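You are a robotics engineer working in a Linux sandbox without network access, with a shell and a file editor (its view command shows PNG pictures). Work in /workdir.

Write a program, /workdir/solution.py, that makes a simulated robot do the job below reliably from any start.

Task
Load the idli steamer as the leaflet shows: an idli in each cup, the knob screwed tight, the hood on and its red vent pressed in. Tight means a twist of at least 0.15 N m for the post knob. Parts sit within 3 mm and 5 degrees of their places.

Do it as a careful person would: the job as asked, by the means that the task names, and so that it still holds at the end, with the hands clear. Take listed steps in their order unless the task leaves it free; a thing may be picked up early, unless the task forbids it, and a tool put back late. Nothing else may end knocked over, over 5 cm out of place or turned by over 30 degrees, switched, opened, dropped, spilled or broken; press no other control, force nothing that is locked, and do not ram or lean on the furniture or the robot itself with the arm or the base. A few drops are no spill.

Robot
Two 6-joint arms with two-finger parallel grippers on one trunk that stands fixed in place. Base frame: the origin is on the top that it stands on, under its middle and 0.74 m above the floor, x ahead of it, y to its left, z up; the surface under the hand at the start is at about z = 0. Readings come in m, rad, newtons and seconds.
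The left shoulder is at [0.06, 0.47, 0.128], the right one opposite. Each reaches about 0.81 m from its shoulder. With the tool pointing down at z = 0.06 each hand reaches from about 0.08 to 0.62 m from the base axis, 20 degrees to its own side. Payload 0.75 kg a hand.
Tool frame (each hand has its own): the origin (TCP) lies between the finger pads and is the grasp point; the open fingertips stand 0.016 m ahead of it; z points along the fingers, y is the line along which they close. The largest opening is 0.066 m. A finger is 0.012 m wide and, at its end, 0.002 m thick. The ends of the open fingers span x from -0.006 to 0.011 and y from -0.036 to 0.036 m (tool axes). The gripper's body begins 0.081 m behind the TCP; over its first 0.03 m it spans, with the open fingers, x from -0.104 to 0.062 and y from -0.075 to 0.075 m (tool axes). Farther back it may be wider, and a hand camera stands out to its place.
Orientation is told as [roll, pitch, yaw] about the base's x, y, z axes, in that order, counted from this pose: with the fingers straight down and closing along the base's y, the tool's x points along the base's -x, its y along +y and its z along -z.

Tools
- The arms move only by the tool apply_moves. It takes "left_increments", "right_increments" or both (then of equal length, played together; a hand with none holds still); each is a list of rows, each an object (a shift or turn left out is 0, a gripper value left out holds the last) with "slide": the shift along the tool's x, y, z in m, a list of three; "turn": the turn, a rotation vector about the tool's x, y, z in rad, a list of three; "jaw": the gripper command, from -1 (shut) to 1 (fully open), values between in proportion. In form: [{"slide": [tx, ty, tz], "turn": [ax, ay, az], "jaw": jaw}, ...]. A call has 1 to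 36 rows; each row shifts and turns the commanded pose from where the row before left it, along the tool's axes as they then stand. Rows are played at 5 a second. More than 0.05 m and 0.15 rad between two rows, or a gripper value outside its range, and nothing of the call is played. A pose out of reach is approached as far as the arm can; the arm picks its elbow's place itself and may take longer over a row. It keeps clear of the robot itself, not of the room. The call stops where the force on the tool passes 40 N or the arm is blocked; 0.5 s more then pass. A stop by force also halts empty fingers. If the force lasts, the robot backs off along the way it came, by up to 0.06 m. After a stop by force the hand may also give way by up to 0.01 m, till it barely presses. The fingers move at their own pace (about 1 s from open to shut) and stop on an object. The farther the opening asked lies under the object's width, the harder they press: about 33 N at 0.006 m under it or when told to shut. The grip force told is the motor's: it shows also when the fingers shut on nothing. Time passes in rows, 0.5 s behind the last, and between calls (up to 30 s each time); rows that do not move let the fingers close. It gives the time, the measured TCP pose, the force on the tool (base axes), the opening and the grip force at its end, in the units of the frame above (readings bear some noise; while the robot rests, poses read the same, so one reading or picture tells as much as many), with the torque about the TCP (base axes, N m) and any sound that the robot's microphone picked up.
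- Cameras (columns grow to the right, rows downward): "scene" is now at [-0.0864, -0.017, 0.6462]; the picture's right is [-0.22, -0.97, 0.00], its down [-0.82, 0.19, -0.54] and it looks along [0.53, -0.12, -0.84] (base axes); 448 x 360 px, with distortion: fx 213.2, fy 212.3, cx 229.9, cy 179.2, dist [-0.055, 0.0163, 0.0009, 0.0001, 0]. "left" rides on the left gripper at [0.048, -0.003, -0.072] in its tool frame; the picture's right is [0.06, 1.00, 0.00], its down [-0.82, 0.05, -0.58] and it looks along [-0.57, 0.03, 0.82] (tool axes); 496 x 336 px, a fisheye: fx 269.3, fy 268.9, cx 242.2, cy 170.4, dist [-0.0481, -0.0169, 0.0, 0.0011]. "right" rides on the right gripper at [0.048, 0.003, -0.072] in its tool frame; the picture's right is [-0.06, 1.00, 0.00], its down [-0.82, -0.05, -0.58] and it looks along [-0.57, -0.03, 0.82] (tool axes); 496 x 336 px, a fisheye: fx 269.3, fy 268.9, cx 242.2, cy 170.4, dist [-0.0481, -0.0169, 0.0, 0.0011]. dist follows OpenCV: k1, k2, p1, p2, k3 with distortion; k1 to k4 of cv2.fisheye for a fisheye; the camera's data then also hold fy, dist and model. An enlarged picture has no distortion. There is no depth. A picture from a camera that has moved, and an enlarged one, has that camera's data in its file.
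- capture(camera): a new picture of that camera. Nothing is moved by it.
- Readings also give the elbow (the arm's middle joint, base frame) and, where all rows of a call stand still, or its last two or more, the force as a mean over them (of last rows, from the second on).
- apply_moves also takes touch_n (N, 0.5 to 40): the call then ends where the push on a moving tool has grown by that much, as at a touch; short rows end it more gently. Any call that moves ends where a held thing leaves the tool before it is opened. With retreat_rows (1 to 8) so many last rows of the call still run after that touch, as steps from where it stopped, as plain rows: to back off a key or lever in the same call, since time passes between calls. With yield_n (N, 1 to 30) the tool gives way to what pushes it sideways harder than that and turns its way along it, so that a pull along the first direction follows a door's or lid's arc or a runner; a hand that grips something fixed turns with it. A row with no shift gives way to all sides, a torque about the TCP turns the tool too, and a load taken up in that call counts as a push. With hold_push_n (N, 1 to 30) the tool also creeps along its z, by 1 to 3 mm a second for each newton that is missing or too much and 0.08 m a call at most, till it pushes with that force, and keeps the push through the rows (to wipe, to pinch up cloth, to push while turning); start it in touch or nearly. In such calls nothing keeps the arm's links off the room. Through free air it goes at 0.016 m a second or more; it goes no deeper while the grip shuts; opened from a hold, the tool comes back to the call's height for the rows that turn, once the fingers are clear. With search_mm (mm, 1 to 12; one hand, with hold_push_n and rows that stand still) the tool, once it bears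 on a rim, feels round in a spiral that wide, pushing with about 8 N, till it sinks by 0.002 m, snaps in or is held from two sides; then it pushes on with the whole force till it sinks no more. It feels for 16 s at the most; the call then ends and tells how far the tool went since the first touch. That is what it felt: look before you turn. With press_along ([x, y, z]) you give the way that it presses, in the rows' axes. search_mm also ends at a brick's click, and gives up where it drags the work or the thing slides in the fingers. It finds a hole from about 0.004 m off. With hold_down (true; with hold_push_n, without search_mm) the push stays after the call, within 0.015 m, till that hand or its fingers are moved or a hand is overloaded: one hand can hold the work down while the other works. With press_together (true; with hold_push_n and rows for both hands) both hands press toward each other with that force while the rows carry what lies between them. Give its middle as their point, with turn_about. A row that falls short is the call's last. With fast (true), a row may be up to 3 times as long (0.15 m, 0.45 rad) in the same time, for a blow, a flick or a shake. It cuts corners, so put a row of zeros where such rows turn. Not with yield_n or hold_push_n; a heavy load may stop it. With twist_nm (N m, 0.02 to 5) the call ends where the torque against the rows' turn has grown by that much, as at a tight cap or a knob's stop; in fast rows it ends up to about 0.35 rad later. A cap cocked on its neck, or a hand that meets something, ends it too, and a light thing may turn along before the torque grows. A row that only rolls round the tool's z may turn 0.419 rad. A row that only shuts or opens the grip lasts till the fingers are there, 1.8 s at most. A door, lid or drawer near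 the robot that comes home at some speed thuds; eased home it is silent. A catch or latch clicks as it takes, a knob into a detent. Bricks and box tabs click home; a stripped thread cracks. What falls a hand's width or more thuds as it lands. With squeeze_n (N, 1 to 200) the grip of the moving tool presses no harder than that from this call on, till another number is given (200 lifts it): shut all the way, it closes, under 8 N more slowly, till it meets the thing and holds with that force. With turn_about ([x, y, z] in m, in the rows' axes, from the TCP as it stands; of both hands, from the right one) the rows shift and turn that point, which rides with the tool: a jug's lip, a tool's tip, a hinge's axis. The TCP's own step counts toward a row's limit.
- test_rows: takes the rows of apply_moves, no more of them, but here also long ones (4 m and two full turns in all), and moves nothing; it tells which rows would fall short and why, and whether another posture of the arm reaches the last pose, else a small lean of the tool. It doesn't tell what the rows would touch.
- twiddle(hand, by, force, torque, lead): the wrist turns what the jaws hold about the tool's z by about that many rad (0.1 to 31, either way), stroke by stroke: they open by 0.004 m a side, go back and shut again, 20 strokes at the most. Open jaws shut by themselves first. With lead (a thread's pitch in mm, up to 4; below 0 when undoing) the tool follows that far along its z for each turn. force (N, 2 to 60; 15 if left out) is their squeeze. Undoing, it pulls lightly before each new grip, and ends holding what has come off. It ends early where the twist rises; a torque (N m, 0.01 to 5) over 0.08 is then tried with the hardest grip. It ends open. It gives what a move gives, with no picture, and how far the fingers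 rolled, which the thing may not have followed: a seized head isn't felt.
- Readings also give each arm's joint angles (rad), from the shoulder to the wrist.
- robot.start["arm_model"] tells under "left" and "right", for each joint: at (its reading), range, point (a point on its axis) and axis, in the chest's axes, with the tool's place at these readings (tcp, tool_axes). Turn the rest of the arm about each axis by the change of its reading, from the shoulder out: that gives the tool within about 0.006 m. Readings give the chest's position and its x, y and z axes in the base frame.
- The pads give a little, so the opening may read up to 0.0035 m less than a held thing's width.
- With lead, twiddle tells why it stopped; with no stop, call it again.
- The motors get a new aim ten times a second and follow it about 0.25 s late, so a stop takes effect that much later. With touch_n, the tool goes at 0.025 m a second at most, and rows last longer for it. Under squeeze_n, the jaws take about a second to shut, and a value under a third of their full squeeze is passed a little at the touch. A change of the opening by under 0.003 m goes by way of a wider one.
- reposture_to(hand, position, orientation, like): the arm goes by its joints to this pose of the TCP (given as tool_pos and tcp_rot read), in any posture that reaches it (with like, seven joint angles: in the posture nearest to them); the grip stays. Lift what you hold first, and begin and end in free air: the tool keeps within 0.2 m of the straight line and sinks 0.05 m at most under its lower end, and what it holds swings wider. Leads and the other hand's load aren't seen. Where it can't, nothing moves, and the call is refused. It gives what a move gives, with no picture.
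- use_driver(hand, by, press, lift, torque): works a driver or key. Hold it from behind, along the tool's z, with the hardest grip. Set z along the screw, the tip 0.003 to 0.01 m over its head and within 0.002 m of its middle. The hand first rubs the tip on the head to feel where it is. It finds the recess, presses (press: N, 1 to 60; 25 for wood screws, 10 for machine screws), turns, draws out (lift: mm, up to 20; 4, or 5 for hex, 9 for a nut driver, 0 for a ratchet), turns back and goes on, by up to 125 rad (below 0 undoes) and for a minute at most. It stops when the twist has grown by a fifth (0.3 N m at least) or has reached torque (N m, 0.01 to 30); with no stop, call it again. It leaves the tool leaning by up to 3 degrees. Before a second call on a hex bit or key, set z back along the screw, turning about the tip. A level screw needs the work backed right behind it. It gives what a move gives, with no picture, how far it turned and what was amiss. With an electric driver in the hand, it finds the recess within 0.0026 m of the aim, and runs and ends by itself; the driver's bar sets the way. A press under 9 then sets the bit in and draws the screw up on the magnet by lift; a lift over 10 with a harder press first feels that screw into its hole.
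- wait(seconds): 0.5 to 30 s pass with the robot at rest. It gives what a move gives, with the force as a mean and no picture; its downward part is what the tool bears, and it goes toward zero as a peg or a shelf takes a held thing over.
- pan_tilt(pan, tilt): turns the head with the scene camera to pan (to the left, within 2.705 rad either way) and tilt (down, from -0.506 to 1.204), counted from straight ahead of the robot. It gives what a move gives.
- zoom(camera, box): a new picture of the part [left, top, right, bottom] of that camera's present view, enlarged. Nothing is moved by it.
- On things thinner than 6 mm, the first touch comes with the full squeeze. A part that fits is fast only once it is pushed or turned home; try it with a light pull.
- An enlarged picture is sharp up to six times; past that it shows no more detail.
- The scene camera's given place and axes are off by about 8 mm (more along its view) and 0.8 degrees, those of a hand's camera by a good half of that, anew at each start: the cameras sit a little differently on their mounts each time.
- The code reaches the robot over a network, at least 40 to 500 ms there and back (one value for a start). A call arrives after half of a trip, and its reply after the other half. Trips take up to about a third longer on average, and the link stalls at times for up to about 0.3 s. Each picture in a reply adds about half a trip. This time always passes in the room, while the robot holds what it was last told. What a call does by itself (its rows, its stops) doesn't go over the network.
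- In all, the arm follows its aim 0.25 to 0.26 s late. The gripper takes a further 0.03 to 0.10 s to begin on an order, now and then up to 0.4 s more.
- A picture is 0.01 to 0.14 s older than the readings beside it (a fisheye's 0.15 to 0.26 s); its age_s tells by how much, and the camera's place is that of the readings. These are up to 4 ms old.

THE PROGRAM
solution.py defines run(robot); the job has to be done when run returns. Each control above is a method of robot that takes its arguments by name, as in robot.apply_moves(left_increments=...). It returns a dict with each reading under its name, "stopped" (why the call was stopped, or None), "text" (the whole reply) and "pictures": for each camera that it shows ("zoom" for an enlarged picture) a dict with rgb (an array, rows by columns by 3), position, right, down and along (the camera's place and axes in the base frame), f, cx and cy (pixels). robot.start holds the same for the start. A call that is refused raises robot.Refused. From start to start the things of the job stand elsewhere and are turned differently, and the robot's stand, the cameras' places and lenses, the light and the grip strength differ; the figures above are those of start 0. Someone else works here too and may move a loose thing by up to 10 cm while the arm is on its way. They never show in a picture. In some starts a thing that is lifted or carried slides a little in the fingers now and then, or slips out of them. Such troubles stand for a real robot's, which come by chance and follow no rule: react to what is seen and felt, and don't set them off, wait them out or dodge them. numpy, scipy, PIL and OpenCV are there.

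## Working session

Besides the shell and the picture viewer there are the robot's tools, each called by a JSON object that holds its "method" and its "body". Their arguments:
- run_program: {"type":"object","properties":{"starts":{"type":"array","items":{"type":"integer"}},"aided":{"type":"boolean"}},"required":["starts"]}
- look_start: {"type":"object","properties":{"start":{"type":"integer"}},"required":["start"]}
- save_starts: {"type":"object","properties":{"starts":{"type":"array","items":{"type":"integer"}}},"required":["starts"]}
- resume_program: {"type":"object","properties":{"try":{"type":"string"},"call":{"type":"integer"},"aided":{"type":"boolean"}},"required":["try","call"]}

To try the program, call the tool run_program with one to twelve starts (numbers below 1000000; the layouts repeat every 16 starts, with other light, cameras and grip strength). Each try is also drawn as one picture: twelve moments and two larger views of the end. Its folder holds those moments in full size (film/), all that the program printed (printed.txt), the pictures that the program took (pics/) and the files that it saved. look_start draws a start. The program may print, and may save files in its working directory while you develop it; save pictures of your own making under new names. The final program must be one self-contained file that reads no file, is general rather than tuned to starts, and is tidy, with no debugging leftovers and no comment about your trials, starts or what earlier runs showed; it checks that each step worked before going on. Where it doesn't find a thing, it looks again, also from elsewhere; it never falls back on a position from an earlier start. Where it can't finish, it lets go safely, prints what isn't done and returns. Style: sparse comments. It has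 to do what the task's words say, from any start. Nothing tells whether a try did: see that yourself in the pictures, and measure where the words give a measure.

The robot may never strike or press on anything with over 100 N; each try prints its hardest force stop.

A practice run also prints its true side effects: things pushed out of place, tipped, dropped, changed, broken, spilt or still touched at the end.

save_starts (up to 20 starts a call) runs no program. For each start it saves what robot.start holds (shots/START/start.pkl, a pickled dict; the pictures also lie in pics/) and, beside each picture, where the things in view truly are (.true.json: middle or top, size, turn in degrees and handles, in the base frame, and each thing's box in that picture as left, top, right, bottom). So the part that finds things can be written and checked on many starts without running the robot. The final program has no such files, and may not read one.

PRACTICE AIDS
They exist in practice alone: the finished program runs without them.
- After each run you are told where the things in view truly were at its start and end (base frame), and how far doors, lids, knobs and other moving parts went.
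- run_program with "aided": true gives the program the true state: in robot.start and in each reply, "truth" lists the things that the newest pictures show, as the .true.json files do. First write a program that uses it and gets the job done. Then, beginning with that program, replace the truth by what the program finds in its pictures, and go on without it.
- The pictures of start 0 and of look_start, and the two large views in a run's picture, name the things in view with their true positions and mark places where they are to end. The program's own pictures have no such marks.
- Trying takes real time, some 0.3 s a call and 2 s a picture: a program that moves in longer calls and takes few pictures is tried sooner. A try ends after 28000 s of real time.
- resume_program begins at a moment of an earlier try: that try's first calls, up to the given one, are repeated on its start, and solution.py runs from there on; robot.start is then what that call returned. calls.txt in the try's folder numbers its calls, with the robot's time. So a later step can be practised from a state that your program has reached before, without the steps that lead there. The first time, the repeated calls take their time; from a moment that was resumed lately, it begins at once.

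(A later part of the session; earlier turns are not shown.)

View /workdir/tmp/v.png

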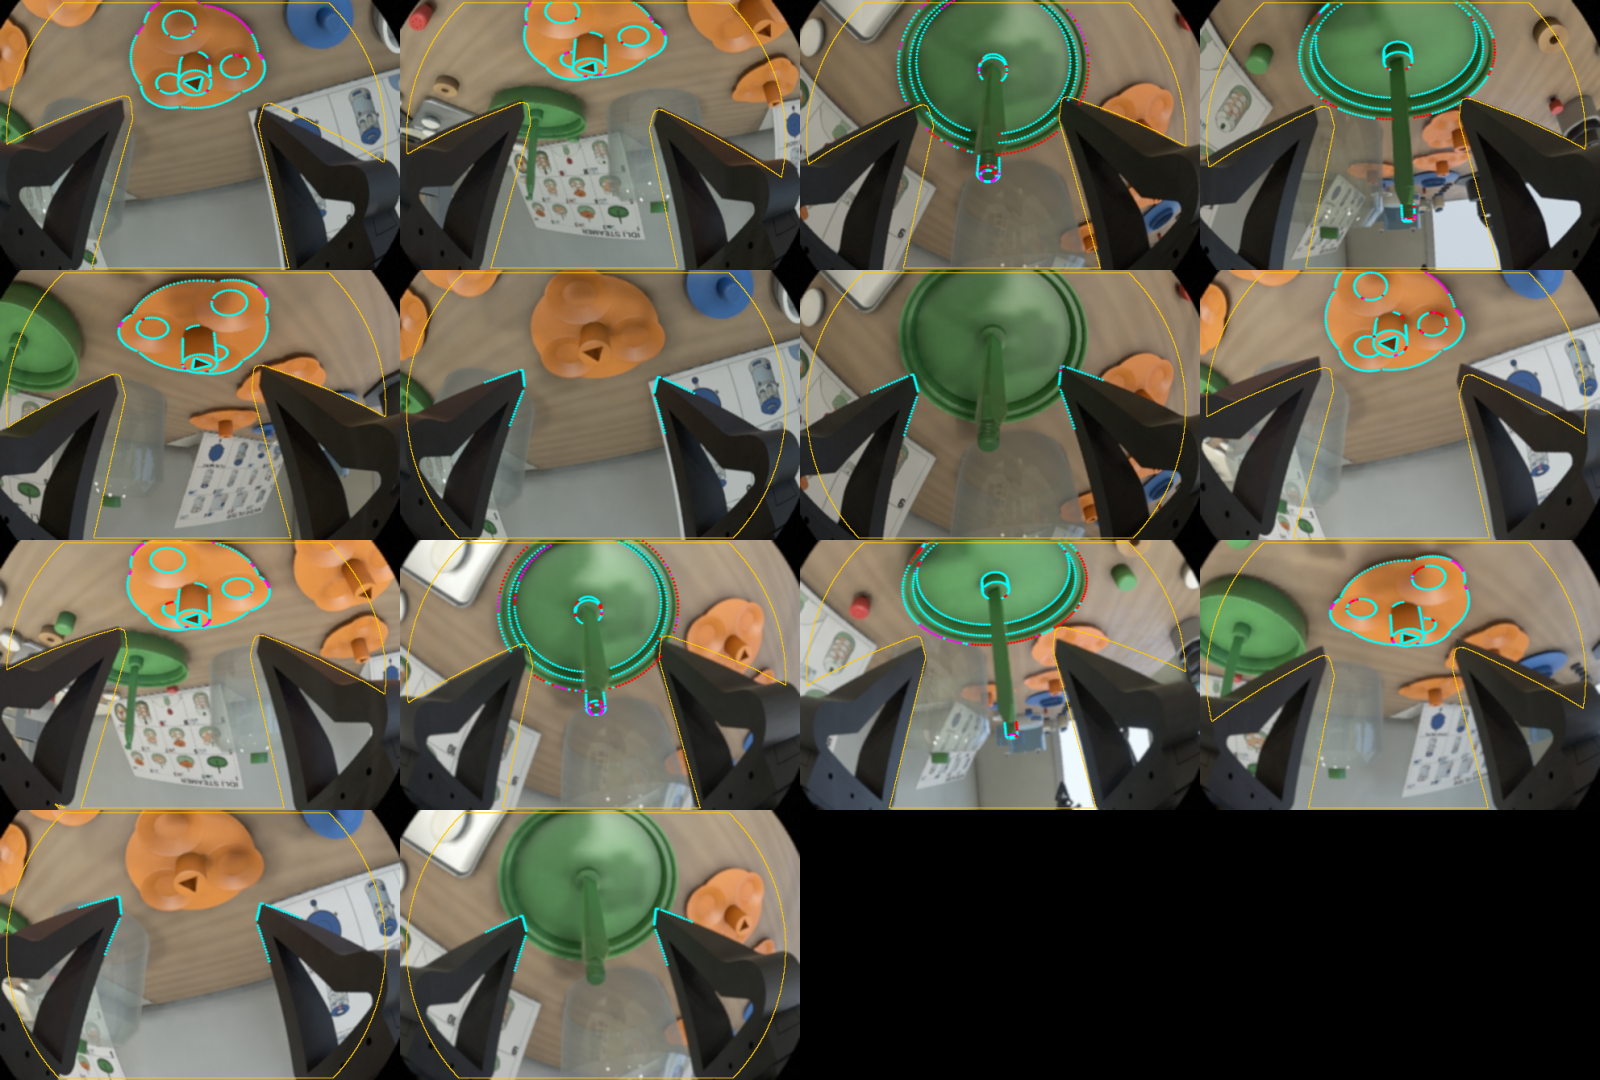

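```bash
cd /workdir && ls -la . src dev runs
```

```text
.:
total 84
drwxr-xr-x  9 agent agent  4096 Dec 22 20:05 .
drwxr-xr-x 22 root  root   4096 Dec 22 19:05 ..
drwxr-xr-x  2 agent agent  4096 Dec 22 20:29 dev
drwxr-xr-x  2 agent agent  4096 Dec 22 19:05 pics
drwxr-xr-x 15 agent agent  4096 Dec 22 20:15 runs
drwxr-xr-x 18 agent agent  4096 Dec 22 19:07 shots
-rw-r--r--  1 agent agent 38678 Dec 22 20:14 solution.py
drwxr-xr-x  2 agent agent  4096 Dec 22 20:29 src
drwxr-xr-x  3 agent agent  4096 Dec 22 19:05 start0
drwxr-xr-x  2 agent agent  4096 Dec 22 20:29 tmp
-rw-r--r--  1 agent agent  1674 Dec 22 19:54 view.py

dev:
total 132
drwxr-xr-x 2 agent agent  4096 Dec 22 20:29 .
drwxr-xr-x 9 agent agent  4096 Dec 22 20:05 ..
-rw-r--r-- 1 agent agent   651 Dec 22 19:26 a1.py
-rw-r--r-- 1 agent agent  2431 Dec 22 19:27 a2.py
-rw-r--r-- 1 agent agent  1562 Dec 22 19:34 a3.py
-rw-r--r-- 1 agent agent  1767 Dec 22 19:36 a4.py
-rw-r--r-- 1 agent agent  3345 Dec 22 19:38 a5.py
-rw-r--r-- 1 agent agent  1981 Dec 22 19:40 a6.py
-rw-r--r-- 1 agent agent  2343 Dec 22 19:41 a7.py
-rw-r--r-- 1 agent agent  1629 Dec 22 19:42 a8.py
-rw-r--r-- 1 agent agent  2633 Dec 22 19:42 a9.py
-rw-r--r-- 1 agent agent   926 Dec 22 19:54 b1.py
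-rw-r--r-- 1 agent agent  1327 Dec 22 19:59 b2.py
-rw-r--r-- 1 agent agent  2250 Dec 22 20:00 b3.py
-rw-r--r-- 1 agent agent   675 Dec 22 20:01 b4.py
-rw-r--r-- 1 agent agent  1191 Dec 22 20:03 b5.py
-rw-r--r-- 1 agent agent  2685 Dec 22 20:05 c1.py
-rw-r--r-- 1 agent agent  1809 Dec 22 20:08 c2.py
-rw-r--r-- 1 agent agent  2194 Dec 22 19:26 cam.py
-rw-r--r-- 1 agent agent   528 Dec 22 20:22 d1.py
-rw-r--r-- 1 agent agent  1791 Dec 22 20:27 d2.py
-rw-r--r-- 1 agent agent  2072 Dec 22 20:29 d3.py
-rw-r--r-- 1 agent agent  1429 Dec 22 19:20 e1.py
-rw-r--r-- 1 agent agent  2238 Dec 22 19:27 e2.py
-rw-r--r-- 1 agent agent  1874 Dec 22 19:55 e3.py
-rw-r--r-- 1 agent agent  3681 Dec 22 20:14 e4.py
-rw-r--r-- 1 agent agent  1694 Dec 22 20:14 fake.py
-rw-r--r-- 1 agent agent  3903 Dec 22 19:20 kin.py
-rw-r--r-- 1 agent agent  1240 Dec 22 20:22 lib.py
-rw-r--r-- 1 agent agent 12840 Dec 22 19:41 shp.py

runs:
total 60
drwxr-xr-x 15 agent agent 4096 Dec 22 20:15 .
drwxr-xr-x  9 agent agent 4096 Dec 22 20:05 ..
drwxr-xr-x  3 agent agent 4096 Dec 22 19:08 002_start1
drwxr-xr-x  4 agent agent 4096 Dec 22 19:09 003_start0
drwxr-xr-x  4 agent agent 4096 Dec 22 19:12 004_start0
drwxr-xr-x  4 agent agent 4096 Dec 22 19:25 005_start0
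drwxr-xr-x  4 agent agent 4096 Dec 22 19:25 005_start6
drwxr-xr-x  4 agent agent 4096 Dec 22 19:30 006_start6
drwxr-xr-x  4 agent agent 4096 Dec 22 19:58 007_start6
drwxr-xr-x  4 agent agent 4096 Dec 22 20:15 008_start16
drwxr-xr-x  4 agent agent 4096 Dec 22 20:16 008_start18
drwxr-xr-x  4 agent agent 4096 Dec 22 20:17 008_start19
drwxr-xr-x  4 agent agent 4096 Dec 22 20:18 008_start21
drwxr-xr-x  4 agent agent 4096 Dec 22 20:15 008_start25
drwxr-xr-x  4 agent agent 4096 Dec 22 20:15 008_start28

src:
total 64
drwxr-xr-x 2 agent agent  4096 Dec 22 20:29 .
drwxr-xr-x 9 agent agent  4096 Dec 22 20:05 ..
-rw-r--r-- 1 agent agent  3792 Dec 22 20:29 p1_geom.py
-rw-r--r-- 1 agent agent  7984 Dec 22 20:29 p2_shapes.py
-rw-r--r-- 1 agent agent  9576 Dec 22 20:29 p3_vision.py
-rw-r--r-- 1 agent agent  7215 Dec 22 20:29 p4_arm.py
-rw-r--r-- 1 agent agent  6556 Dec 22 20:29 p5_plan.py
-rw-r--r-- 1 agent agent 14750 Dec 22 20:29 p6_job.py
```

```bash
cd /workdir && cat src/p1_geom.py src/p2_shapes.py
```

```text
"""Loads the idli steamer: moulds and idlis tier by tier, then the knob, the hood and its vent."""
import itertools

import cv2
import numpy as np
from scipy.optimize import least_squares
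from scipy.spatial.transform import Rotation

MM = 1e-3
rad = np.radians
EYE = np.eye(4)
DOWN = np.diag([-1., 1, -1, 1])


# ---------------------------------------------------------------- geometry

def shift(x=0., y=0., z=0.):
    p = np.stack(np.broadcast_arrays(x, y, z), -1)
    T = np.tile(EYE, p.shape[:-1] + (1, 1))
    T[..., :3, 3] = p
    return T


def turn(axis, angle):
    T = np.tile(EYE, np.shape(angle) + (1, 1))
    i, j = {'x': (1, 2), 'y': (2, 0), 'z': (0, 1)}[axis]
    T[..., i, i] = T[..., j, j] = np.cos(angle)
    T[..., j, i] = np.sin(angle)
    T[..., i, j] = -np.sin(angle)
    return T


def step(d):
    T = shift(*d[:3])
    T[:3, :3] = cv2.Rodrigues(np.array(d[3:6], float))[0]
    return T


def gap(T):
    return np.concatenate([T[..., :3, 3], Rotation.from_matrix(T[..., :3, :3]).as_rotvec()], -1)


def put(T, X):
    return np.asarray(X) @ np.swapaxes(T[..., :3, :3], -1, -2) + (T[..., None, :3, 3] if T.ndim > 2 else T[:3, 3])


inv = np.linalg.inv


def norm(v):
    return np.linalg.norm(v, axis=-1)


def unit(v):
    return v / (norm(v)[..., None] + 1e-12)


def wrap(a, period=2 * np.pi):
    return (a + period / 2) % period - period / 2


def ramp(x, a, b):
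    return np.clip((x - a) / (b - a), 0, 1)


def circle(n):
    a = np.arange(n) * 2 * np.pi / n
    return np.c_[np.cos(a), np.sin(a), 0 * a]


def heading(T):
    return np.arctan2(T[..., 1, 0] - T[..., 0, 1], T[..., 0, 0] + T[..., 1, 1])


def lean(T):
    return np.arccos(np.clip(T[..., 2, 2], -1, 1))


def upright(T):
    return shift(*T[:3, 3]) @ turn('z', heading(T))


def hand(yaw, tilt):
    """Fingers down, then tipped forward by tilt toward the direction yaw."""
    return turn('z', yaw) @ turn('y', -tilt) @ DOWN


def between(A, B, u):
    d = gap(inv(A) @ B)
    return np.array([A @ step(d * t) for t in u])


# -------------------------------------------------------------- kinematics

SHOULDER = {'left': np.array([.06, .47, .128]), 'right': np.array([.06, -.47, .128])}
UPPER, CRANK, FORE, WRIST = .3, .05955, .3, .1997
LOW = np.array([-3.05, -1.81, .035, -3.05, 0, -3.05])
HIGH = np.array([3.05, 1.22, 3.1, 3.05, 2.19, 3.05])
FLANGE = shift(WRIST) @ turn('y', np.pi / 2)


def elbow(q):
    return turn('z', q[..., 0]) @ turn('y', q[..., 1]) @ shift(CRANK, 0, UPPER) @ turn('y', q[..., 2] - np.pi / 2)


def forward(q):
    """Tool pose seen from the shoulder."""
    return elbow(q) @ shift(FORE) @ turn('x', q[..., 3]) @ turn('y', q[..., 4]) @ turn('x', q[..., 5]) @ FLANGE


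def inverse(T):
    """Joint angles for a tool pose seen from the shoulder; NaN where it is out of reach."""
    W = T @ inv(FLANGE)
    x, y, z = np.moveaxis(W[..., :3, 3], -1, 0)
    r, a = np.hypot(x, y), np.hypot(CRANK, UPPER)
    d = np.hypot(r, z)
    with np.errstate(invalid='ignore'):
        rise = np.arctan2(z, r) + np.arccos((a * a + d * d - FORE ** 2) / (2 * a * d))
    swing, lift = np.arctan2(y, x), np.arctan2(UPPER, CRANK) - rise
    pitch = -np.arctan2(z - a * np.sin(rise), r - a * np.cos(rise))
    M = turn('y', -pitch) @ turn('z', -swing) @ W
    return np.stack([swing, lift, pitch - lift + np.pi / 2, np.arctan2(M[..., 1, 0], -M[..., 2, 0]),
                     np.arccos(np.clip(M[..., 0, 0], -1, 1)), np.arctan2(M[..., 0, 1], M[..., 0, 2])], -1)


def strain(q):
    """Cost of a posture; infinite at a limit, at full stretch or with a straight wrist."""
    room = np.minimum(q - LOW, HIGH - q) - [.05, .05, .5, .1, .22, .1]
    cost = (ramp(room, .3, 0) ** 2).sum(-1) + .03 * (q[..., 3] ** 2 + q[..., 5] ** 2)
    return np.where((room > 0).all(-1), cost, np.inf)


# ------------------------------------------------------- shapes of the parts

class Shape:
    """Sharp edges, conical faces and solid tests of a part; sizes are given in mm."""

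    def __init__(self, colour):
        self.colour, self.edges, self.cones, self.solids = colour, np.zeros((0, 4, 3)), [], []

    def add(self, X, tangent, normal1, normal2):
        self.edges = np.concatenate([self.edges, np.stack(np.broadcast_arrays(X * MM, tangent, normal1, normal2), 1)])

    def line(self, a, b, normal1, normal2, n):
        a, b, normal1, normal2 = np.array([a, b, normal1, normal2], float)
        self.add(a + np.linspace(.1, .9, n)[:, None] * (b - a), unit(b - a), unit(normal1), unit(normal2))

    def lathe(self, profile, edges, cones=(), at=(0, 0, 0), keep=None, solid=True):
        P, at = np.array(profile, float), np.array(at, float)
        N = unit(np.roll(P, -1, 0) - P)[:, ::-1] * [1, -1]
        for i in edges:
            e = circle(int(np.clip(P[i, 0] * 3, 48, 144)))
            X = at + e * P[i, 0] + [0, 0, P[i, 1]]
            k = keep(X) if keep else slice(None)
            self.add(X[k], np.cross([0, 0, 1], e[k]), *[e[k] * n[0] + [0, 0, n[1]] for n in (N[i - 1], N[i])])
        self.cones += [(P[i] * MM, P[i + 1] * MM, N[i]) for i in cones]
        if solid:
            grid = np.zeros((P.max(0)[::-1] * 4 + 4).astype(int), np.uint8)
            cv2.fillPoly(grid, [np.round(P * 4 + [0, 1]).astype(np.int32)], 1)
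            self.solids.append(lambda X: grid[np.clip(X[..., 2] * 4 + 1.5, 0, len(grid) - 1).astype(int), np.minimum(
                np.hypot(X[..., 0], X[..., 1]) * 4 + .5, grid.shape[1] - 1).astype(int)] > 0)
        return self

    def hides(self, X, eye):
        depth = np.r_[np.arange(2.5, 12, 1.2), np.arange(12, 170, 2.)]
        Y = X[:, None] / MM + unit(eye - X)[:, None] * depth[:, None]
        hit = np.zeros(Y.shape[:2], bool)
        for solid in self.solids:
            hit |= solid(Y)
        return (hit & (depth * MM < norm(eye - X)[:, None])).any(1)

    def outline(self, eye):
        """Edge points seen from eye: place, tangent, outward direction and whether on the silhouette."""
        X, tangent, normal1, normal2 = self.edges.transpose(1, 0, 2)
        facing = np.array([(n * unit(eye - X)).sum(1) for n in (normal1, normal2)])
        k = facing.max(0) > .03
        found = [(X[k], tangent[k], unit(normal1 + normal2)[k], facing.min(0)[k] < .03)]
        for a, b, n in self.cones:
            cos = (a[0] - n[1] * (eye[2] - a[1]) / n[0]) / (np.hypot(*eye[:2]) + 1e-9)
            count = int(np.clip(norm(b - a) / 1.2e-3, 3, 16))
            for side in (-1, 1) if abs(cos) < 1 else ():
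                B = turn('z', np.arctan2(eye[1], eye[0]) + side * np.arccos(cos))[:3, [0, 2]].T
                found.append(((a + np.linspace(.12, .88, count)[:, None] * (b - a)) @ B, np.tile(unit(b - a) @ B, (count, 1)),
                              np.tile(n @ B, (count, 1)), np.ones(count, bool)))
        X, tangent, out, rim = map(np.concatenate, zip(*found))
        k = ~self.hides(X + out * 6e-4, eye)
        return X[k], tangent[k], out[k], rim[k]


COLLAR, HUB, STUD_TOP, LEDGE = 19, 42, 156.7, 20.8
CUPS = -42.9 * circle(3)
CUP_FLOOR = 2.6
IDLI = [(0, 0), (12, 0), (25.6, 6.8), (26.5, 14.3), (14, 22.4), (0, 22.4)]


def dish_shape(post):
    s = Shape('green').lathe([(0, 0), (82.8, 0), (89, 30), (86, 30), (85, LEDGE), (80.6, LEDGE), (79.5, 4), (13, 4),
                              (13, COLLAR), (0, COLLAR)], [1, 2, 5, 6, 7, 8], [1, 7])
    s.lathe([(0, 144.5), (4.15, 144.5), (4.15, STUD_TOP - 1.2), (2.95, STUD_TOP), (0, STUD_TOP)], [2, 3], [1, 2])
    corners = np.vstack([put(turn('z', k * 2 * np.pi / 3), [[7.75, -1.41, 0], [7.75, 1.41, 0]]) for k in range(3)])
    foot, neck, top = corners + [0, 0, COLLAR], corners + [0, 0, 133], corners * .56 + [0, 0, 144.5]
    side, taper = (unit(np.cross(np.roll(a, -1, 0) - a, b - a)) for a, b in ((foot, neck), (neck, top)))
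    for k in range(6 if post else 0):
        s.line(foot[k], neck[k], side[k - 1], side[k], 24)
        s.line(neck[k], top[k], taper[k - 1], taper[k], 6)
        if k % 2:
            s.line(neck[k], neck[(k + 1) % 6], side[k], taper[k], 6)
    s.solids.append(lambda X: (X[..., 2] > 0) & (X[..., 2] < 144.5) & (
        X @ side.T < (side * corners).sum(1) * np.interp(X[..., 2:], [133, 144.5], [1, .56])).all(-1))
    return s


def mould_shape():
    s, hub, plate, cup, floor, z = Shape('orange'), 14.36, 63.9, 30.85, 14.8, 10.4

    def from_cup(X):
        return np.min([np.hypot(X[..., 0] - c[0], X[..., 1] - c[1]) for c in CUPS], 0)

    s.lathe([(0, 0), (hub, 0), (hub, z), (hub, HUB), (0, HUB)], [3], [2])
    s.lathe([(plate, z - 2), (plate, z), (hub, z), (hub, HUB)], [1, 2], keep=lambda X: from_cup(X) > cup + 1, solid=False)
    bowl = [(0, 0), (floor, 0), (cup, z - 1.5), (cup, z), (cup - 1, z), (floor, CUP_FLOOR), (0, CUP_FLOOR)]
    for c in CUPS:
        s.lathe(bowl, [3], at=c, keep=lambda X: norm(X[:, :2]) > plate + 1, solid=False)
        s.lathe(bowl, [5], at=c, solid=False)
    hole = 11 * circle(3)
    for k in range(3):
        s.line(hole[k - 1] + [0, 0, HUB], hole[k] + [0, 0, HUB], [0, 0, 1], -hole[k - 1] - hole[k], 14)
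    s.solids.append(lambda X: ((norm(X[..., :2]) < plate) | (from_cup(X) < cup))
                    & (np.abs(X[..., 2] + 1.5 - np.interp(from_cup(X), [floor, cup], [CUP_FLOOR, z])) < 1.4))
    return s


def fingers_shape(width):
    s, eye = Shape('dark'), np.array([48, 0, -72])
    a, b, c = np.array([[5, .08, 16], [-5, .1, 16.13], [5, 1.51, 16]]) + [0, width / MM / 2, 0]
    for p, q, out, n in ((a, b, [0, -1, 0], 12), (b, b + [-8.3, 2.5, -24], [0, -1, 0], 14),
                         (c, c + [5.2, 9.6, -24], [1, 0, 0], 14), (a, c, [1, 0, 1], 3)):
        for mirror in np.array([[1, 1, 1], [1, -1, 1]]):
            view = unit(eye - p * mirror)
            across = unit(np.cross(view, (q - p) * mirror))
            across *= np.sign(across @ (out * mirror))
            s.line(p * mirror, q * mirror, across + view, across - view, n)
    return s


class Kind:
    """rings (radius, height) outline the part for a search and columns (x, y, radius, top) for clearance.

    It is gripped where it is width wide, at that height, depth ahead of the TCP.
    """

    def __init__(self, name, shape, rings, blur, columns, width=0, height=0, depth=0):
        self.name, self.shape = name, shape
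        self.rings, self.blur, self.columns = np.array(rings) * MM, blur * MM, np.array(columns) * MM
        self.width, self.depth, self.middle = width * MM, depth * MM, np.array([0, 0, height * MM])
        self.hull = np.vstack([circle(24) * r + [0, 0, z] for r, z in self.rings])


DISH = Kind('dish', dish_shape(post=False), [(82.8, 0), (89, 30)], 5, [(0, 0, 89, 27), (0, 0, 7.5, 140), (0, 0, 4.2, STUD_TOP)], height=30)
MOULD = Kind('mould', mould_shape(), [(68, 10)], 8, [(0, 0, 64, 7), (0, 0, 14.4, HUB)] + [(x, y, 31, 7) for x, y, _ in CUPS], 28.7, 31, 6)
CAKE = Kind('idli', Shape('white').lathe(IDLI, [1, 2, 3, 4], [1, 2, 3]), IDLI[1:-1], 2.5, [(0, 0, 26.5, 15), (0, 0, 18, 22)], 53, 14.3, 12)
KNOB = Kind('knob', Shape('green').lathe([(0, 0), (14, 0), (14, 19.6), (11.5, 22.1), (0, 22.1)], [1, 2, 3], [1, 2]),
            [(14, 0), (14, 19.6), (11.5, 22.1)], 2.5, [(0, 0, 14, 22)], 28, 12, 10)
VENT = Kind('vent', Shape('red').lathe([(0, 0), (4.75, 0), (5.75, 1.5), (5.75, 9.7), (13, 9.7), (13, 21.7), (11, 23.7), (0, 23.7)],
                                       [1, 4, 5, 6], [2, 4, 5]), [(13, 9.7), (13, 21.7), (11, 23.7)], 2.5, [(0, 0, 13, 24)], 26, 17, 12)
HOOD = Kind('hood', Shape('green').lathe([(6.35, 159), (14.5, 159), (14.5, 176), (6.35, 176)], [1, 2, 3], [1]),
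            [(14.5, 159), (14.5, 176)], 2.5, [(0, 0, 84, 137), (0, 0, 73, 149), (0, 0, 62, 157), (0, 0, 14.5, 176)], 29, 169.5, 9)
POST = dish_shape(post=True)
GLASS = Shape('clear').lathe([(0, 0), (84.5, 0), (82, 135), (61, 158), (0, 158)], [1, 2, 3], [1, 2])
```

```bash
cd /workdir && cat src/p3_vision.py src/p4_arm.py
```

```text
# ------------------------------------------------------------------ vision

def stated_pose(picture):
    T = shift(*picture['position'])
    u, _, v = np.linalg.svd(np.c_[picture['right'], picture['down'], picture['along']])
    T[:3, :3] = u @ v
    return T


class Cam:
    def __init__(self, picture, pose):
        self.pose, self.model, self.k = pose, picture.get('model'), picture.get('dist')
        self.f = np.array([picture['f'], picture.get('fy', picture['f'])])
        self.centre = np.array([picture['cx'], picture['cy']])
        self.rgb = cv2.GaussianBlur(picture['rgb'].astype(np.float32), (0, 0), .7)
        self.size = np.array(self.rgb.shape[1::-1])
        self.blind = np.ones(self.rgb.shape[:2], np.uint8)
        self.blind[3:-3, 3:-3] = 0
        if self.model == 'fisheye':
            self.blind[norm(np.indices(self.size).T - self.centre) > 235] = 1

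    def project(self, X):
        C = (np.asarray(X) - self.pose[:3, 3]) @ self.pose[:3, :3]
        if self.model == 'fisheye':
            r = norm(C[..., :2]) + 1e-12
            t = np.minimum(np.arctan2(r, C[..., 2]), 1.45)
            xy = C[..., :2] * (t * np.polyval([*self.k[::-1], 1], t * t) / r)[..., None]
        else:
            xy = C[..., :2] / np.maximum(C[..., 2:], .02 * norm(C)[..., None])
            if self.model == 'radial':
                k1, k2, p1, p2, k3 = self.k
                r2 = (xy ** 2).sum(-1, keepdims=True)
                xy = xy * (np.polyval([k3, k2, k1, 1], r2) + 2 * (xy * [p2, p1]).sum(-1, keepdims=True)) + r2 * [p2, p1]
        return xy * self.f + self.centre

    def read(self, uv):
        """Colours at the pixels uv, and whether each can be trusted."""
        flat = uv.reshape(-1, 2).astype(np.float32)
        grid = np.resize(flat, (len(flat) // 512 + 1, 512, 2))
        rgb = cv2.remap(self.rgb, grid, None, cv2.INTER_LINEAR, borderMode=cv2.BORDER_REPLICATE)
        x, y = np.moveaxis(np.clip(uv + .5, 0, self.size - 1).astype(int), -1, 0)
        return rgb.reshape(-1, 3)[:len(flat)].reshape(uv.shape[:-1] + (3,)), self.blind[y, x] == 0

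    def cover(self, X, rim=.0012):
        """Marks the outline of the points X as not to be used."""
        hull = cv2.convexHull(self.project(X).round().astype(np.int32))
        cv2.fillPoly(self.blind, [hull], 1)
        cv2.polylines(self.blind, [hull], True, 1, int(2 * rim * self.f[0] / norm(X.mean(0) - self.pose[:3, 3])) + 3)

    def box(self, X):
        """The part of the picture to enlarge for the points X; None if that is most of it."""
        uv = np.clip(self.project(X), 0, self.size)
        middle, half = (uv.min(0) + uv.max(0)) / 2, max(np.ptp(uv, axis=0).max() / 2, 45)
        if half > 150:
            return None
        middle = np.clip(middle, half, self.size - half)
        return [int(v) for v in np.r_[middle - half, middle + half]]


def tint(rgb, colour):
    """How well each pixel fits a named colour, from 0 to 1."""
    a, b = np.moveaxis(np.diff(np.log(rgb + 4), axis=-1), -1, 0)
    if colour == 'green':
        return ramp(a, .03, .2) * ramp(b, -.03, -.18)
    if colour == 'orange':
        return ramp(a + b, -.55, -.85) * ramp(a, -.2, -.33) * ramp(b, -.12, -.28)
    if colour == 'red':
        return ramp(a, -.35, -.55) * ramp(b - .5 * a, -.1, .1)
    if colour == 'white':
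        return ramp(a, -.2, -.13) * ramp(a, .14, .08) * ramp(rgb.max(-1), 35, 60)
    if colour == 'dark':
        return ramp(rgb.max(-1), 95, 60)
    return np.ones_like(a)


def likeness(cam, kind, places, blur):
    """How much the picture looks as if the part stood upright at each of the places."""
    view = unit(places + kind.middle - cam.pose[:3, 3])
    across = unit(np.cross(view, [0, 1e-6, 1]))
    ring = circle(28)
    out = ring[:, :1] * across[:, None] + ring[:, 1:2] * np.cross(view, across)[:, None]
    radius, height = kind.rings[(norm(out[..., :2])[..., None] * kind.rings[:, 0] + out[..., 2:] * kind.rings[:, 1]).argmax(-1)].transpose(2, 0, 1)
    rim = places[:, None] + np.dstack([unit(out[..., :2]) * radius[..., None], height])
    (inner, seen), (outer, also) = (cam.read(cam.project(rim + out * side * blur)) for side in (-1, 1))
    seen &= also
    own = tint(inner, kind.shape.colour)
    if kind is CAKE:
        core = cam.read(cam.project((rim + rim.mean(1, keepdims=True)) / 2))[0]
        score = tint(core, 'white') * (.5 + .5 * own) * ramp(norm(np.log((inner + 20) / (outer + 20))), .02, .16)
        score *= ramp(np.median(core.mean(-1), 1) / np.median(outer.mean(-1), 1), .6, .85)[:, None]
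    else:
        score = own - tint(outer, kind.shape.colour)
    return (score * seen).sum(1) / np.maximum(seen.sum(1), 14)


def grid(middle, half, pitch):
    x, y = np.meshgrid(*[np.arange(-h, h + 1e-9, pitch) for h in np.broadcast_to(half, 2)])
    return np.c_[x.ravel(), y.ravel(), np.zeros(x.size)] + middle


def seek(cam, kind, middle, half, count=1, allowed=None):
    """The best few (score, place) for the part within half of middle, at middle's height."""
    places = grid(middle, half, 1.3 * kind.blur)
    rgb, seen = cam.read(cam.project(places[:, None] + .5 * kind.hull[-24::6] + .5 * kind.hull[-24:].mean(0)))
    places = places[((tint(rgb, kind.shape.colour) * seen).sum(1) > .5 * np.maximum(seen.sum(1), 1))]
    if allowed is not None:
        places = places[allowed(places)]
    found = []
    score = likeness(cam, kind, places, 1.3 * kind.blur) if len(places) else np.zeros(0)
    while len(found) < count and (score > .2).any():
        near = grid(places[score.argmax()], kind.blur, kind.blur / 3)
        fine = likeness(cam, kind, near, kind.blur) + likeness(cam, kind, near, kind.blur / 2)
        found.append((fine.max() / 2, near[fine.argmax()]))
        score[norm(places - found[-1][1]) < 1.5 * kind.rings[:, 0].max()] = 0
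    return sorted(found, key=lambda f: -f[0])


def mould_pose(cam, place):
    """The mould at place, turned so that its cups lie under the three lobes in the picture."""
    ring = circle(72)
    rgb, seen = cam.read(cam.project(place + np.multiply.outer([.066, .069, .072], ring) + [0, 0, .0104]))
    share = tint(rgb, 'orange')
    share = ((share - share[seen].mean()) * seen).sum(0) if seen.any() else np.zeros(72)
    return shift(*place) @ turn('z', np.angle(-share @ (ring[:, 0] + 1j * ring[:, 1]) ** 3) / 3)


def measure(cam, shape, T, reach, others):
    """Seeks each edge of the shape along its normal in the picture, up to reach pixels away."""
    eye = cam.pose[:3, 3]
    X, tangent, out, rim = shape.outline(put(inv(T), eye))
    uv = cam.project(put(T, X))
    k = cam.read(uv)[1] & (rim | (reach < 5 and shape.colour != 'white'))
    for other, U in others:
        k[k] = ~other.hides(put(inv(U) @ T, X[k]), put(inv(U), eye))
    X, tangent, out, rim, uv = X[k], tangent[k], out[k], rim[k], uv[k]
    along = unit(cam.project(put(T, X + tangent * 1e-4)) - uv)
    normal = along[:, ::-1] * [1, -1]
    normal *= np.where(((cam.project(put(T, X + out * 1e-4)) - uv) * normal).sum(1) < 0, -1, 1)[:, None]
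    s = np.arange(-reach - 3, reach + 4)
    rgb, seen = cam.read(uv[:, None, None] + s[:, None, None] * normal[:, None, None] + np.c_[[-1.2, 0, 1.2]] * along[:, None, None])
    rgb, own = rgb.mean(2), tint(rgb.mean(2), shape.colour)
    slope = norm(rgb[:, 2:] - rgb[:, :-2])
    before, peak, after = slope[:, 1:-3], slope[:, 2:-2], slope[:, 3:-1]
    contrast = peak / (rgb[:, 3:-3].mean(2) + 30)
    inner, outer = own[:, :-6], own[:, 6:]
    apart = 1.05 - outer if reach >= 5 and shape.colour != 'white' else 1.3 - .3 * outer
    score = (np.sqrt(contrast) * (peak >= before) * (peak > after) * (contrast > .012) * seen[:, 3:-3, 1]
             * inner * np.where(rim[:, None], apart, outer) * np.exp(-.8 * (s[3:-3] / reach) ** 2))
    best = np.arange(len(X)), score.argmax(1)
    offset = s[3:-3][best[1]] + .5 * (before - after)[best] / np.minimum((before - 2 * peak + after)[best], -1e-6)
    weight = np.minimum(1, contrast[best] / .08) * (score[best] > .04)
    return cam, X, normal, uv + normal * np.where(weight > 0, offset, 9)[:, None], weight, rim


class Fit:
    """The pose T at which the shape's edges lie on those in the pictures.

    prior: how far it may be from the first guess, along and about the axes of pivot. share: the part of
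    its silhouette that was found. information: how firmly the pictures fix the pose.
    """

    def __init__(self, cams, shape, T, reaches, prior, others=(), pivot=EYE):
        guess, stiff, back = T @ pivot, np.diag(1 / np.square(prior)), inv(pivot)
        for reach in reaches:
            self.marks = [measure(cam, shape, T, reach, others) for cam in cams]
            weight = np.concatenate([m[4] for m in self.marks]) / max(1, reach / 3) ** 2
            for scale in reach / np.array([2, 3, 4, 4]):
                r = self.misfit(T)
                J = np.array([(self.misfit(T @ pivot @ step(d * 1e-5) @ back) - r) / 1e-5 for d in np.eye(6)]).T
                w = weight / (1 + (r / scale) ** 2) ** 2
                self.information = J.T @ (J * w[:, None])
                pull = J.T @ (w * r) + stiff @ gap(inv(guess) @ T @ pivot)
                T = T @ pivot @ step(-np.linalg.solve(self.information + stiff, pull)) @ back
        rim = np.concatenate([m[5] for m in self.marks])
        self.T, self.count = T, rim.sum()
        self.share = (np.abs(self.misfit(T))[rim] < 1.2).sum() / max(self.count, 12)

    def misfit(self, T):
        return np.concatenate([((cam.project(put(T, X)) - goal) * normal).sum(1) for cam, X, normal, goal, _, _ in self.marks])


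# --------------------------------------------------------------------- arm

class Trouble(Exception):
    pass


SLIDING = np.array([2.2, 7.5, 6.3, 3.5, 3., 2.5]) * MM     # how far a moving joint trails its command
STICKING = np.array([6., 11., 9., 7.5, 8., 6.5]) * MM      # how far the command must lead to start it
SUBSETS = [list(c) for n in range(1, 7) for c in itertools.combinations(range(6), n)]
OPEN = .066


class Arm:
    """One arm, driven joint by joint with its friction and sag made up for.

    error holds the joints' zero errors, the misplacement of the arm's foot and that of its camera.
    """

    def __init__(self, robot, side):
        self.robot, self.side = robot, side
        self.foot = shift(*SHOULDER[side])
        self.error = np.zeros(18)
        self.read(robot.start)
        self.mount = inv(self.foot @ forward(self.q)) @ stated_pose(robot.start['pictures'][side])
        self.command, self.bias = self.q.copy(), np.zeros(6)
        self.load = self.grip = None

    def read(self, reply):
        self.reply = reply
        self.width = reply[self.side + '_width']
        q = np.delete(reply[self.side + '_joint angles'], 2) * ([-1, 1, 1, -1, 1, -1] if self.side == 'left' else 1)
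        T = shift(*reply[self.side + '_tool_pos'])
        T[:3, :3] = Rotation.from_euler('xyz', reply[self.side + '_tcp_rot']).as_matrix()
        other = inverse(inv(self.foot) @ T @ DOWN)
        self.q = (q + other) / 2 if np.abs(other - q).max() < .02 else q

    def tool(self, q=None, error=None):
        error = self.error if error is None else error
        return self.foot @ step(error[6:12]) @ forward((self.q if q is None else q) + error[:6])

    def lens(self, error=None):
        return self.mount @ step((self.error if error is None else error)[12:])

    def joints(self, T):
        return inverse(inv(self.foot @ step(self.error[6:12])) @ T) - self.error[:6]

    def call(self, rows, **options):
        for i in range(0, len(rows), 36):
            self.read(self.robot.apply_moves(**{self.side + '_increments': rows[i:i + 36]}, **options))
            if self.reply['stopped']:
                self.resync()
                return False
        return True

    def resync(self):
        self.command, self.bias = self.q.copy(), np.zeros(6)

    def play(self, commands, jaw=None, **options):
        T = forward(np.vstack([self.command, commands]))
        rows = [{'slide': d[:3].tolist(), 'turn': d[3:].tolist()} for d in gap(inv(T[:-1]) @ T[1:])]
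        if jaw is not None:
            rows[0]['jaw'] = jaw
        self.command = commands[-1]
        return self.call(rows, **options)

    def follow(self, path, free=True, **options):
        """Runs through the joint readings in path, a row each. free: nothing is touched on the way."""
        way, turned, last, commands = np.zeros(6), self.q.copy(), self.q, []
        for q in path:
            now = np.where(np.abs(q - last) > 4e-4, np.sign(q - last), way)
            turned = np.where(now != way, last, turned)
            way, last = now, np.where(np.abs(q - last) > 4e-4, q, last)
            commands.append(q + self.bias + SLIDING * way)
        if not self.play(np.array(commands), **options):
            return False
        lead = self.command - self.q
        if free:
            slid = np.abs(path[-1] - turned) > .008
            self.bias = np.where(slid, .2 * self.bias + .8 * (lead - SLIDING * way),
                                 np.clip(self.bias, lead - STICKING, lead + STICKING))
        return True

    def paced(self, path, speed):
        """Rows along a joint path that ease in and out."""
        T = forward(path)
        spin = np.arccos(np.clip(((T[1:, :3, :3] * T[:-1, :3, :3]).sum((1, 2)) - 1) / 2, -1, 1))
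        rate = min(.55, 4 * speed + .1)
        cost = np.max([norm(np.diff(T[:, :3, 3], axis=0)) / speed, spin / rate,
                       np.abs(np.diff(path, axis=0)).max(1) / (1.6 * rate)], 0)
        along = np.r_[0, np.cumsum(cost + 1e-9)]
        ease = min(4, int(along[-1] * 5))
        pace = np.convolve(np.ones(int(np.ceil(along[-1] * 5))), np.ones(ease + 1))
        at = np.cumsum(pace) / pace.sum() * along[-1]
        return np.array([np.interp(at, along, column) for column in path.T]).T

    def straight(self, *goals):
        """Joint paths of straight moves from here through the goals."""
        poses = [self.tool(), *goals]
        return [self.joints(between(A, B, np.linspace(0, 1, 12))) for A, B in zip(poses, poses[1:])]

    def slide(self, *goals, speed=.06, **options):
        legs = self.straight(*goals)
        if not all(smooth(leg) for leg in legs):
            raise Trouble('a straight move is out of reach')
        return self.follow(np.vstack([self.paced(leg, speed) for leg in legs]), **options)

    def settle(self, goal, point, slack, tries=7):
        """Nudges single joints till the tool's point and axes are within slack (across, up, angle) of goal."""
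        weight = 1 / np.repeat(slack, [2, 1, 3])

        def miss(q):
            T = self.tool(q)
            return weight * np.r_[put(goal, point) - put(T, point), gap(goal @ inv(T))[3:]]

        for attempt in range(tries):
            e = miss(self.q)
            if norm(e) < 1 + .08 * attempt:
                return True
            J = np.array([(e - miss(self.q + d * 1e-4)) / 1e-4 for d in np.eye(6)]).T
            options = []
            for some in SUBSETS:
                A, d = J[:, some], np.zeros(6)
                d[some] = np.linalg.solve(A.T @ A + 2e3 * np.eye(len(some)), A.T @ e)
                d = np.sign(d) * np.maximum(np.abs(d), STICKING - SLIDING)
                options.append((np.sum((J @ d - e) ** 2) + np.sum((A * .0015) ** 2), d))
            d = min(options, key=lambda option: option[0])[1]
            before, way = self.q, np.sign(d)
            if not self.play(np.tile(before + d + self.bias + SLIDING * way, (2, 1))):
                return False
            slid = (self.q - before) * way > .0015
            lead = self.command - self.q - SLIDING * way
            self.bias = np.clip(np.where(slid, .3 * self.bias + .7 * lead, self.bias + .002 * way),
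                                self.bias - .006, self.bias + .006)
        return norm(miss(self.q)) < 1.6

    def jaws(self, width, **options):
        return self.call([{'jaw': float(np.clip(2 * width / OPEN - 1, -1, 1))}, {}], **options)

    def picture(self, points=None):
        """A picture from this hand, enlarged round the given points."""
        pose = self.tool() @ self.lens()
        wide = Cam(self.robot.start['pictures'][self.side], pose)
        box = None if points is None else wide.box(points)
        if box is None:
            cam = Cam(self.robot.capture(camera=self.side)['pictures'][self.side], pose)
        else:
            cam = Cam(self.robot.zoom(camera=self.side, box=box)['pictures']['zoom'], pose)
        for finger in finger_hulls(self.width):
            cam.cover(put(self.tool(), finger))
        return cam


def smooth(path):
    return bool(np.isfinite(path).all() and np.abs(np.diff(path, axis=0)).max() < .7
                and (path > LOW + [0, 0, .3, 0, .08, 0]).all() and (path < HIGH).all())
```

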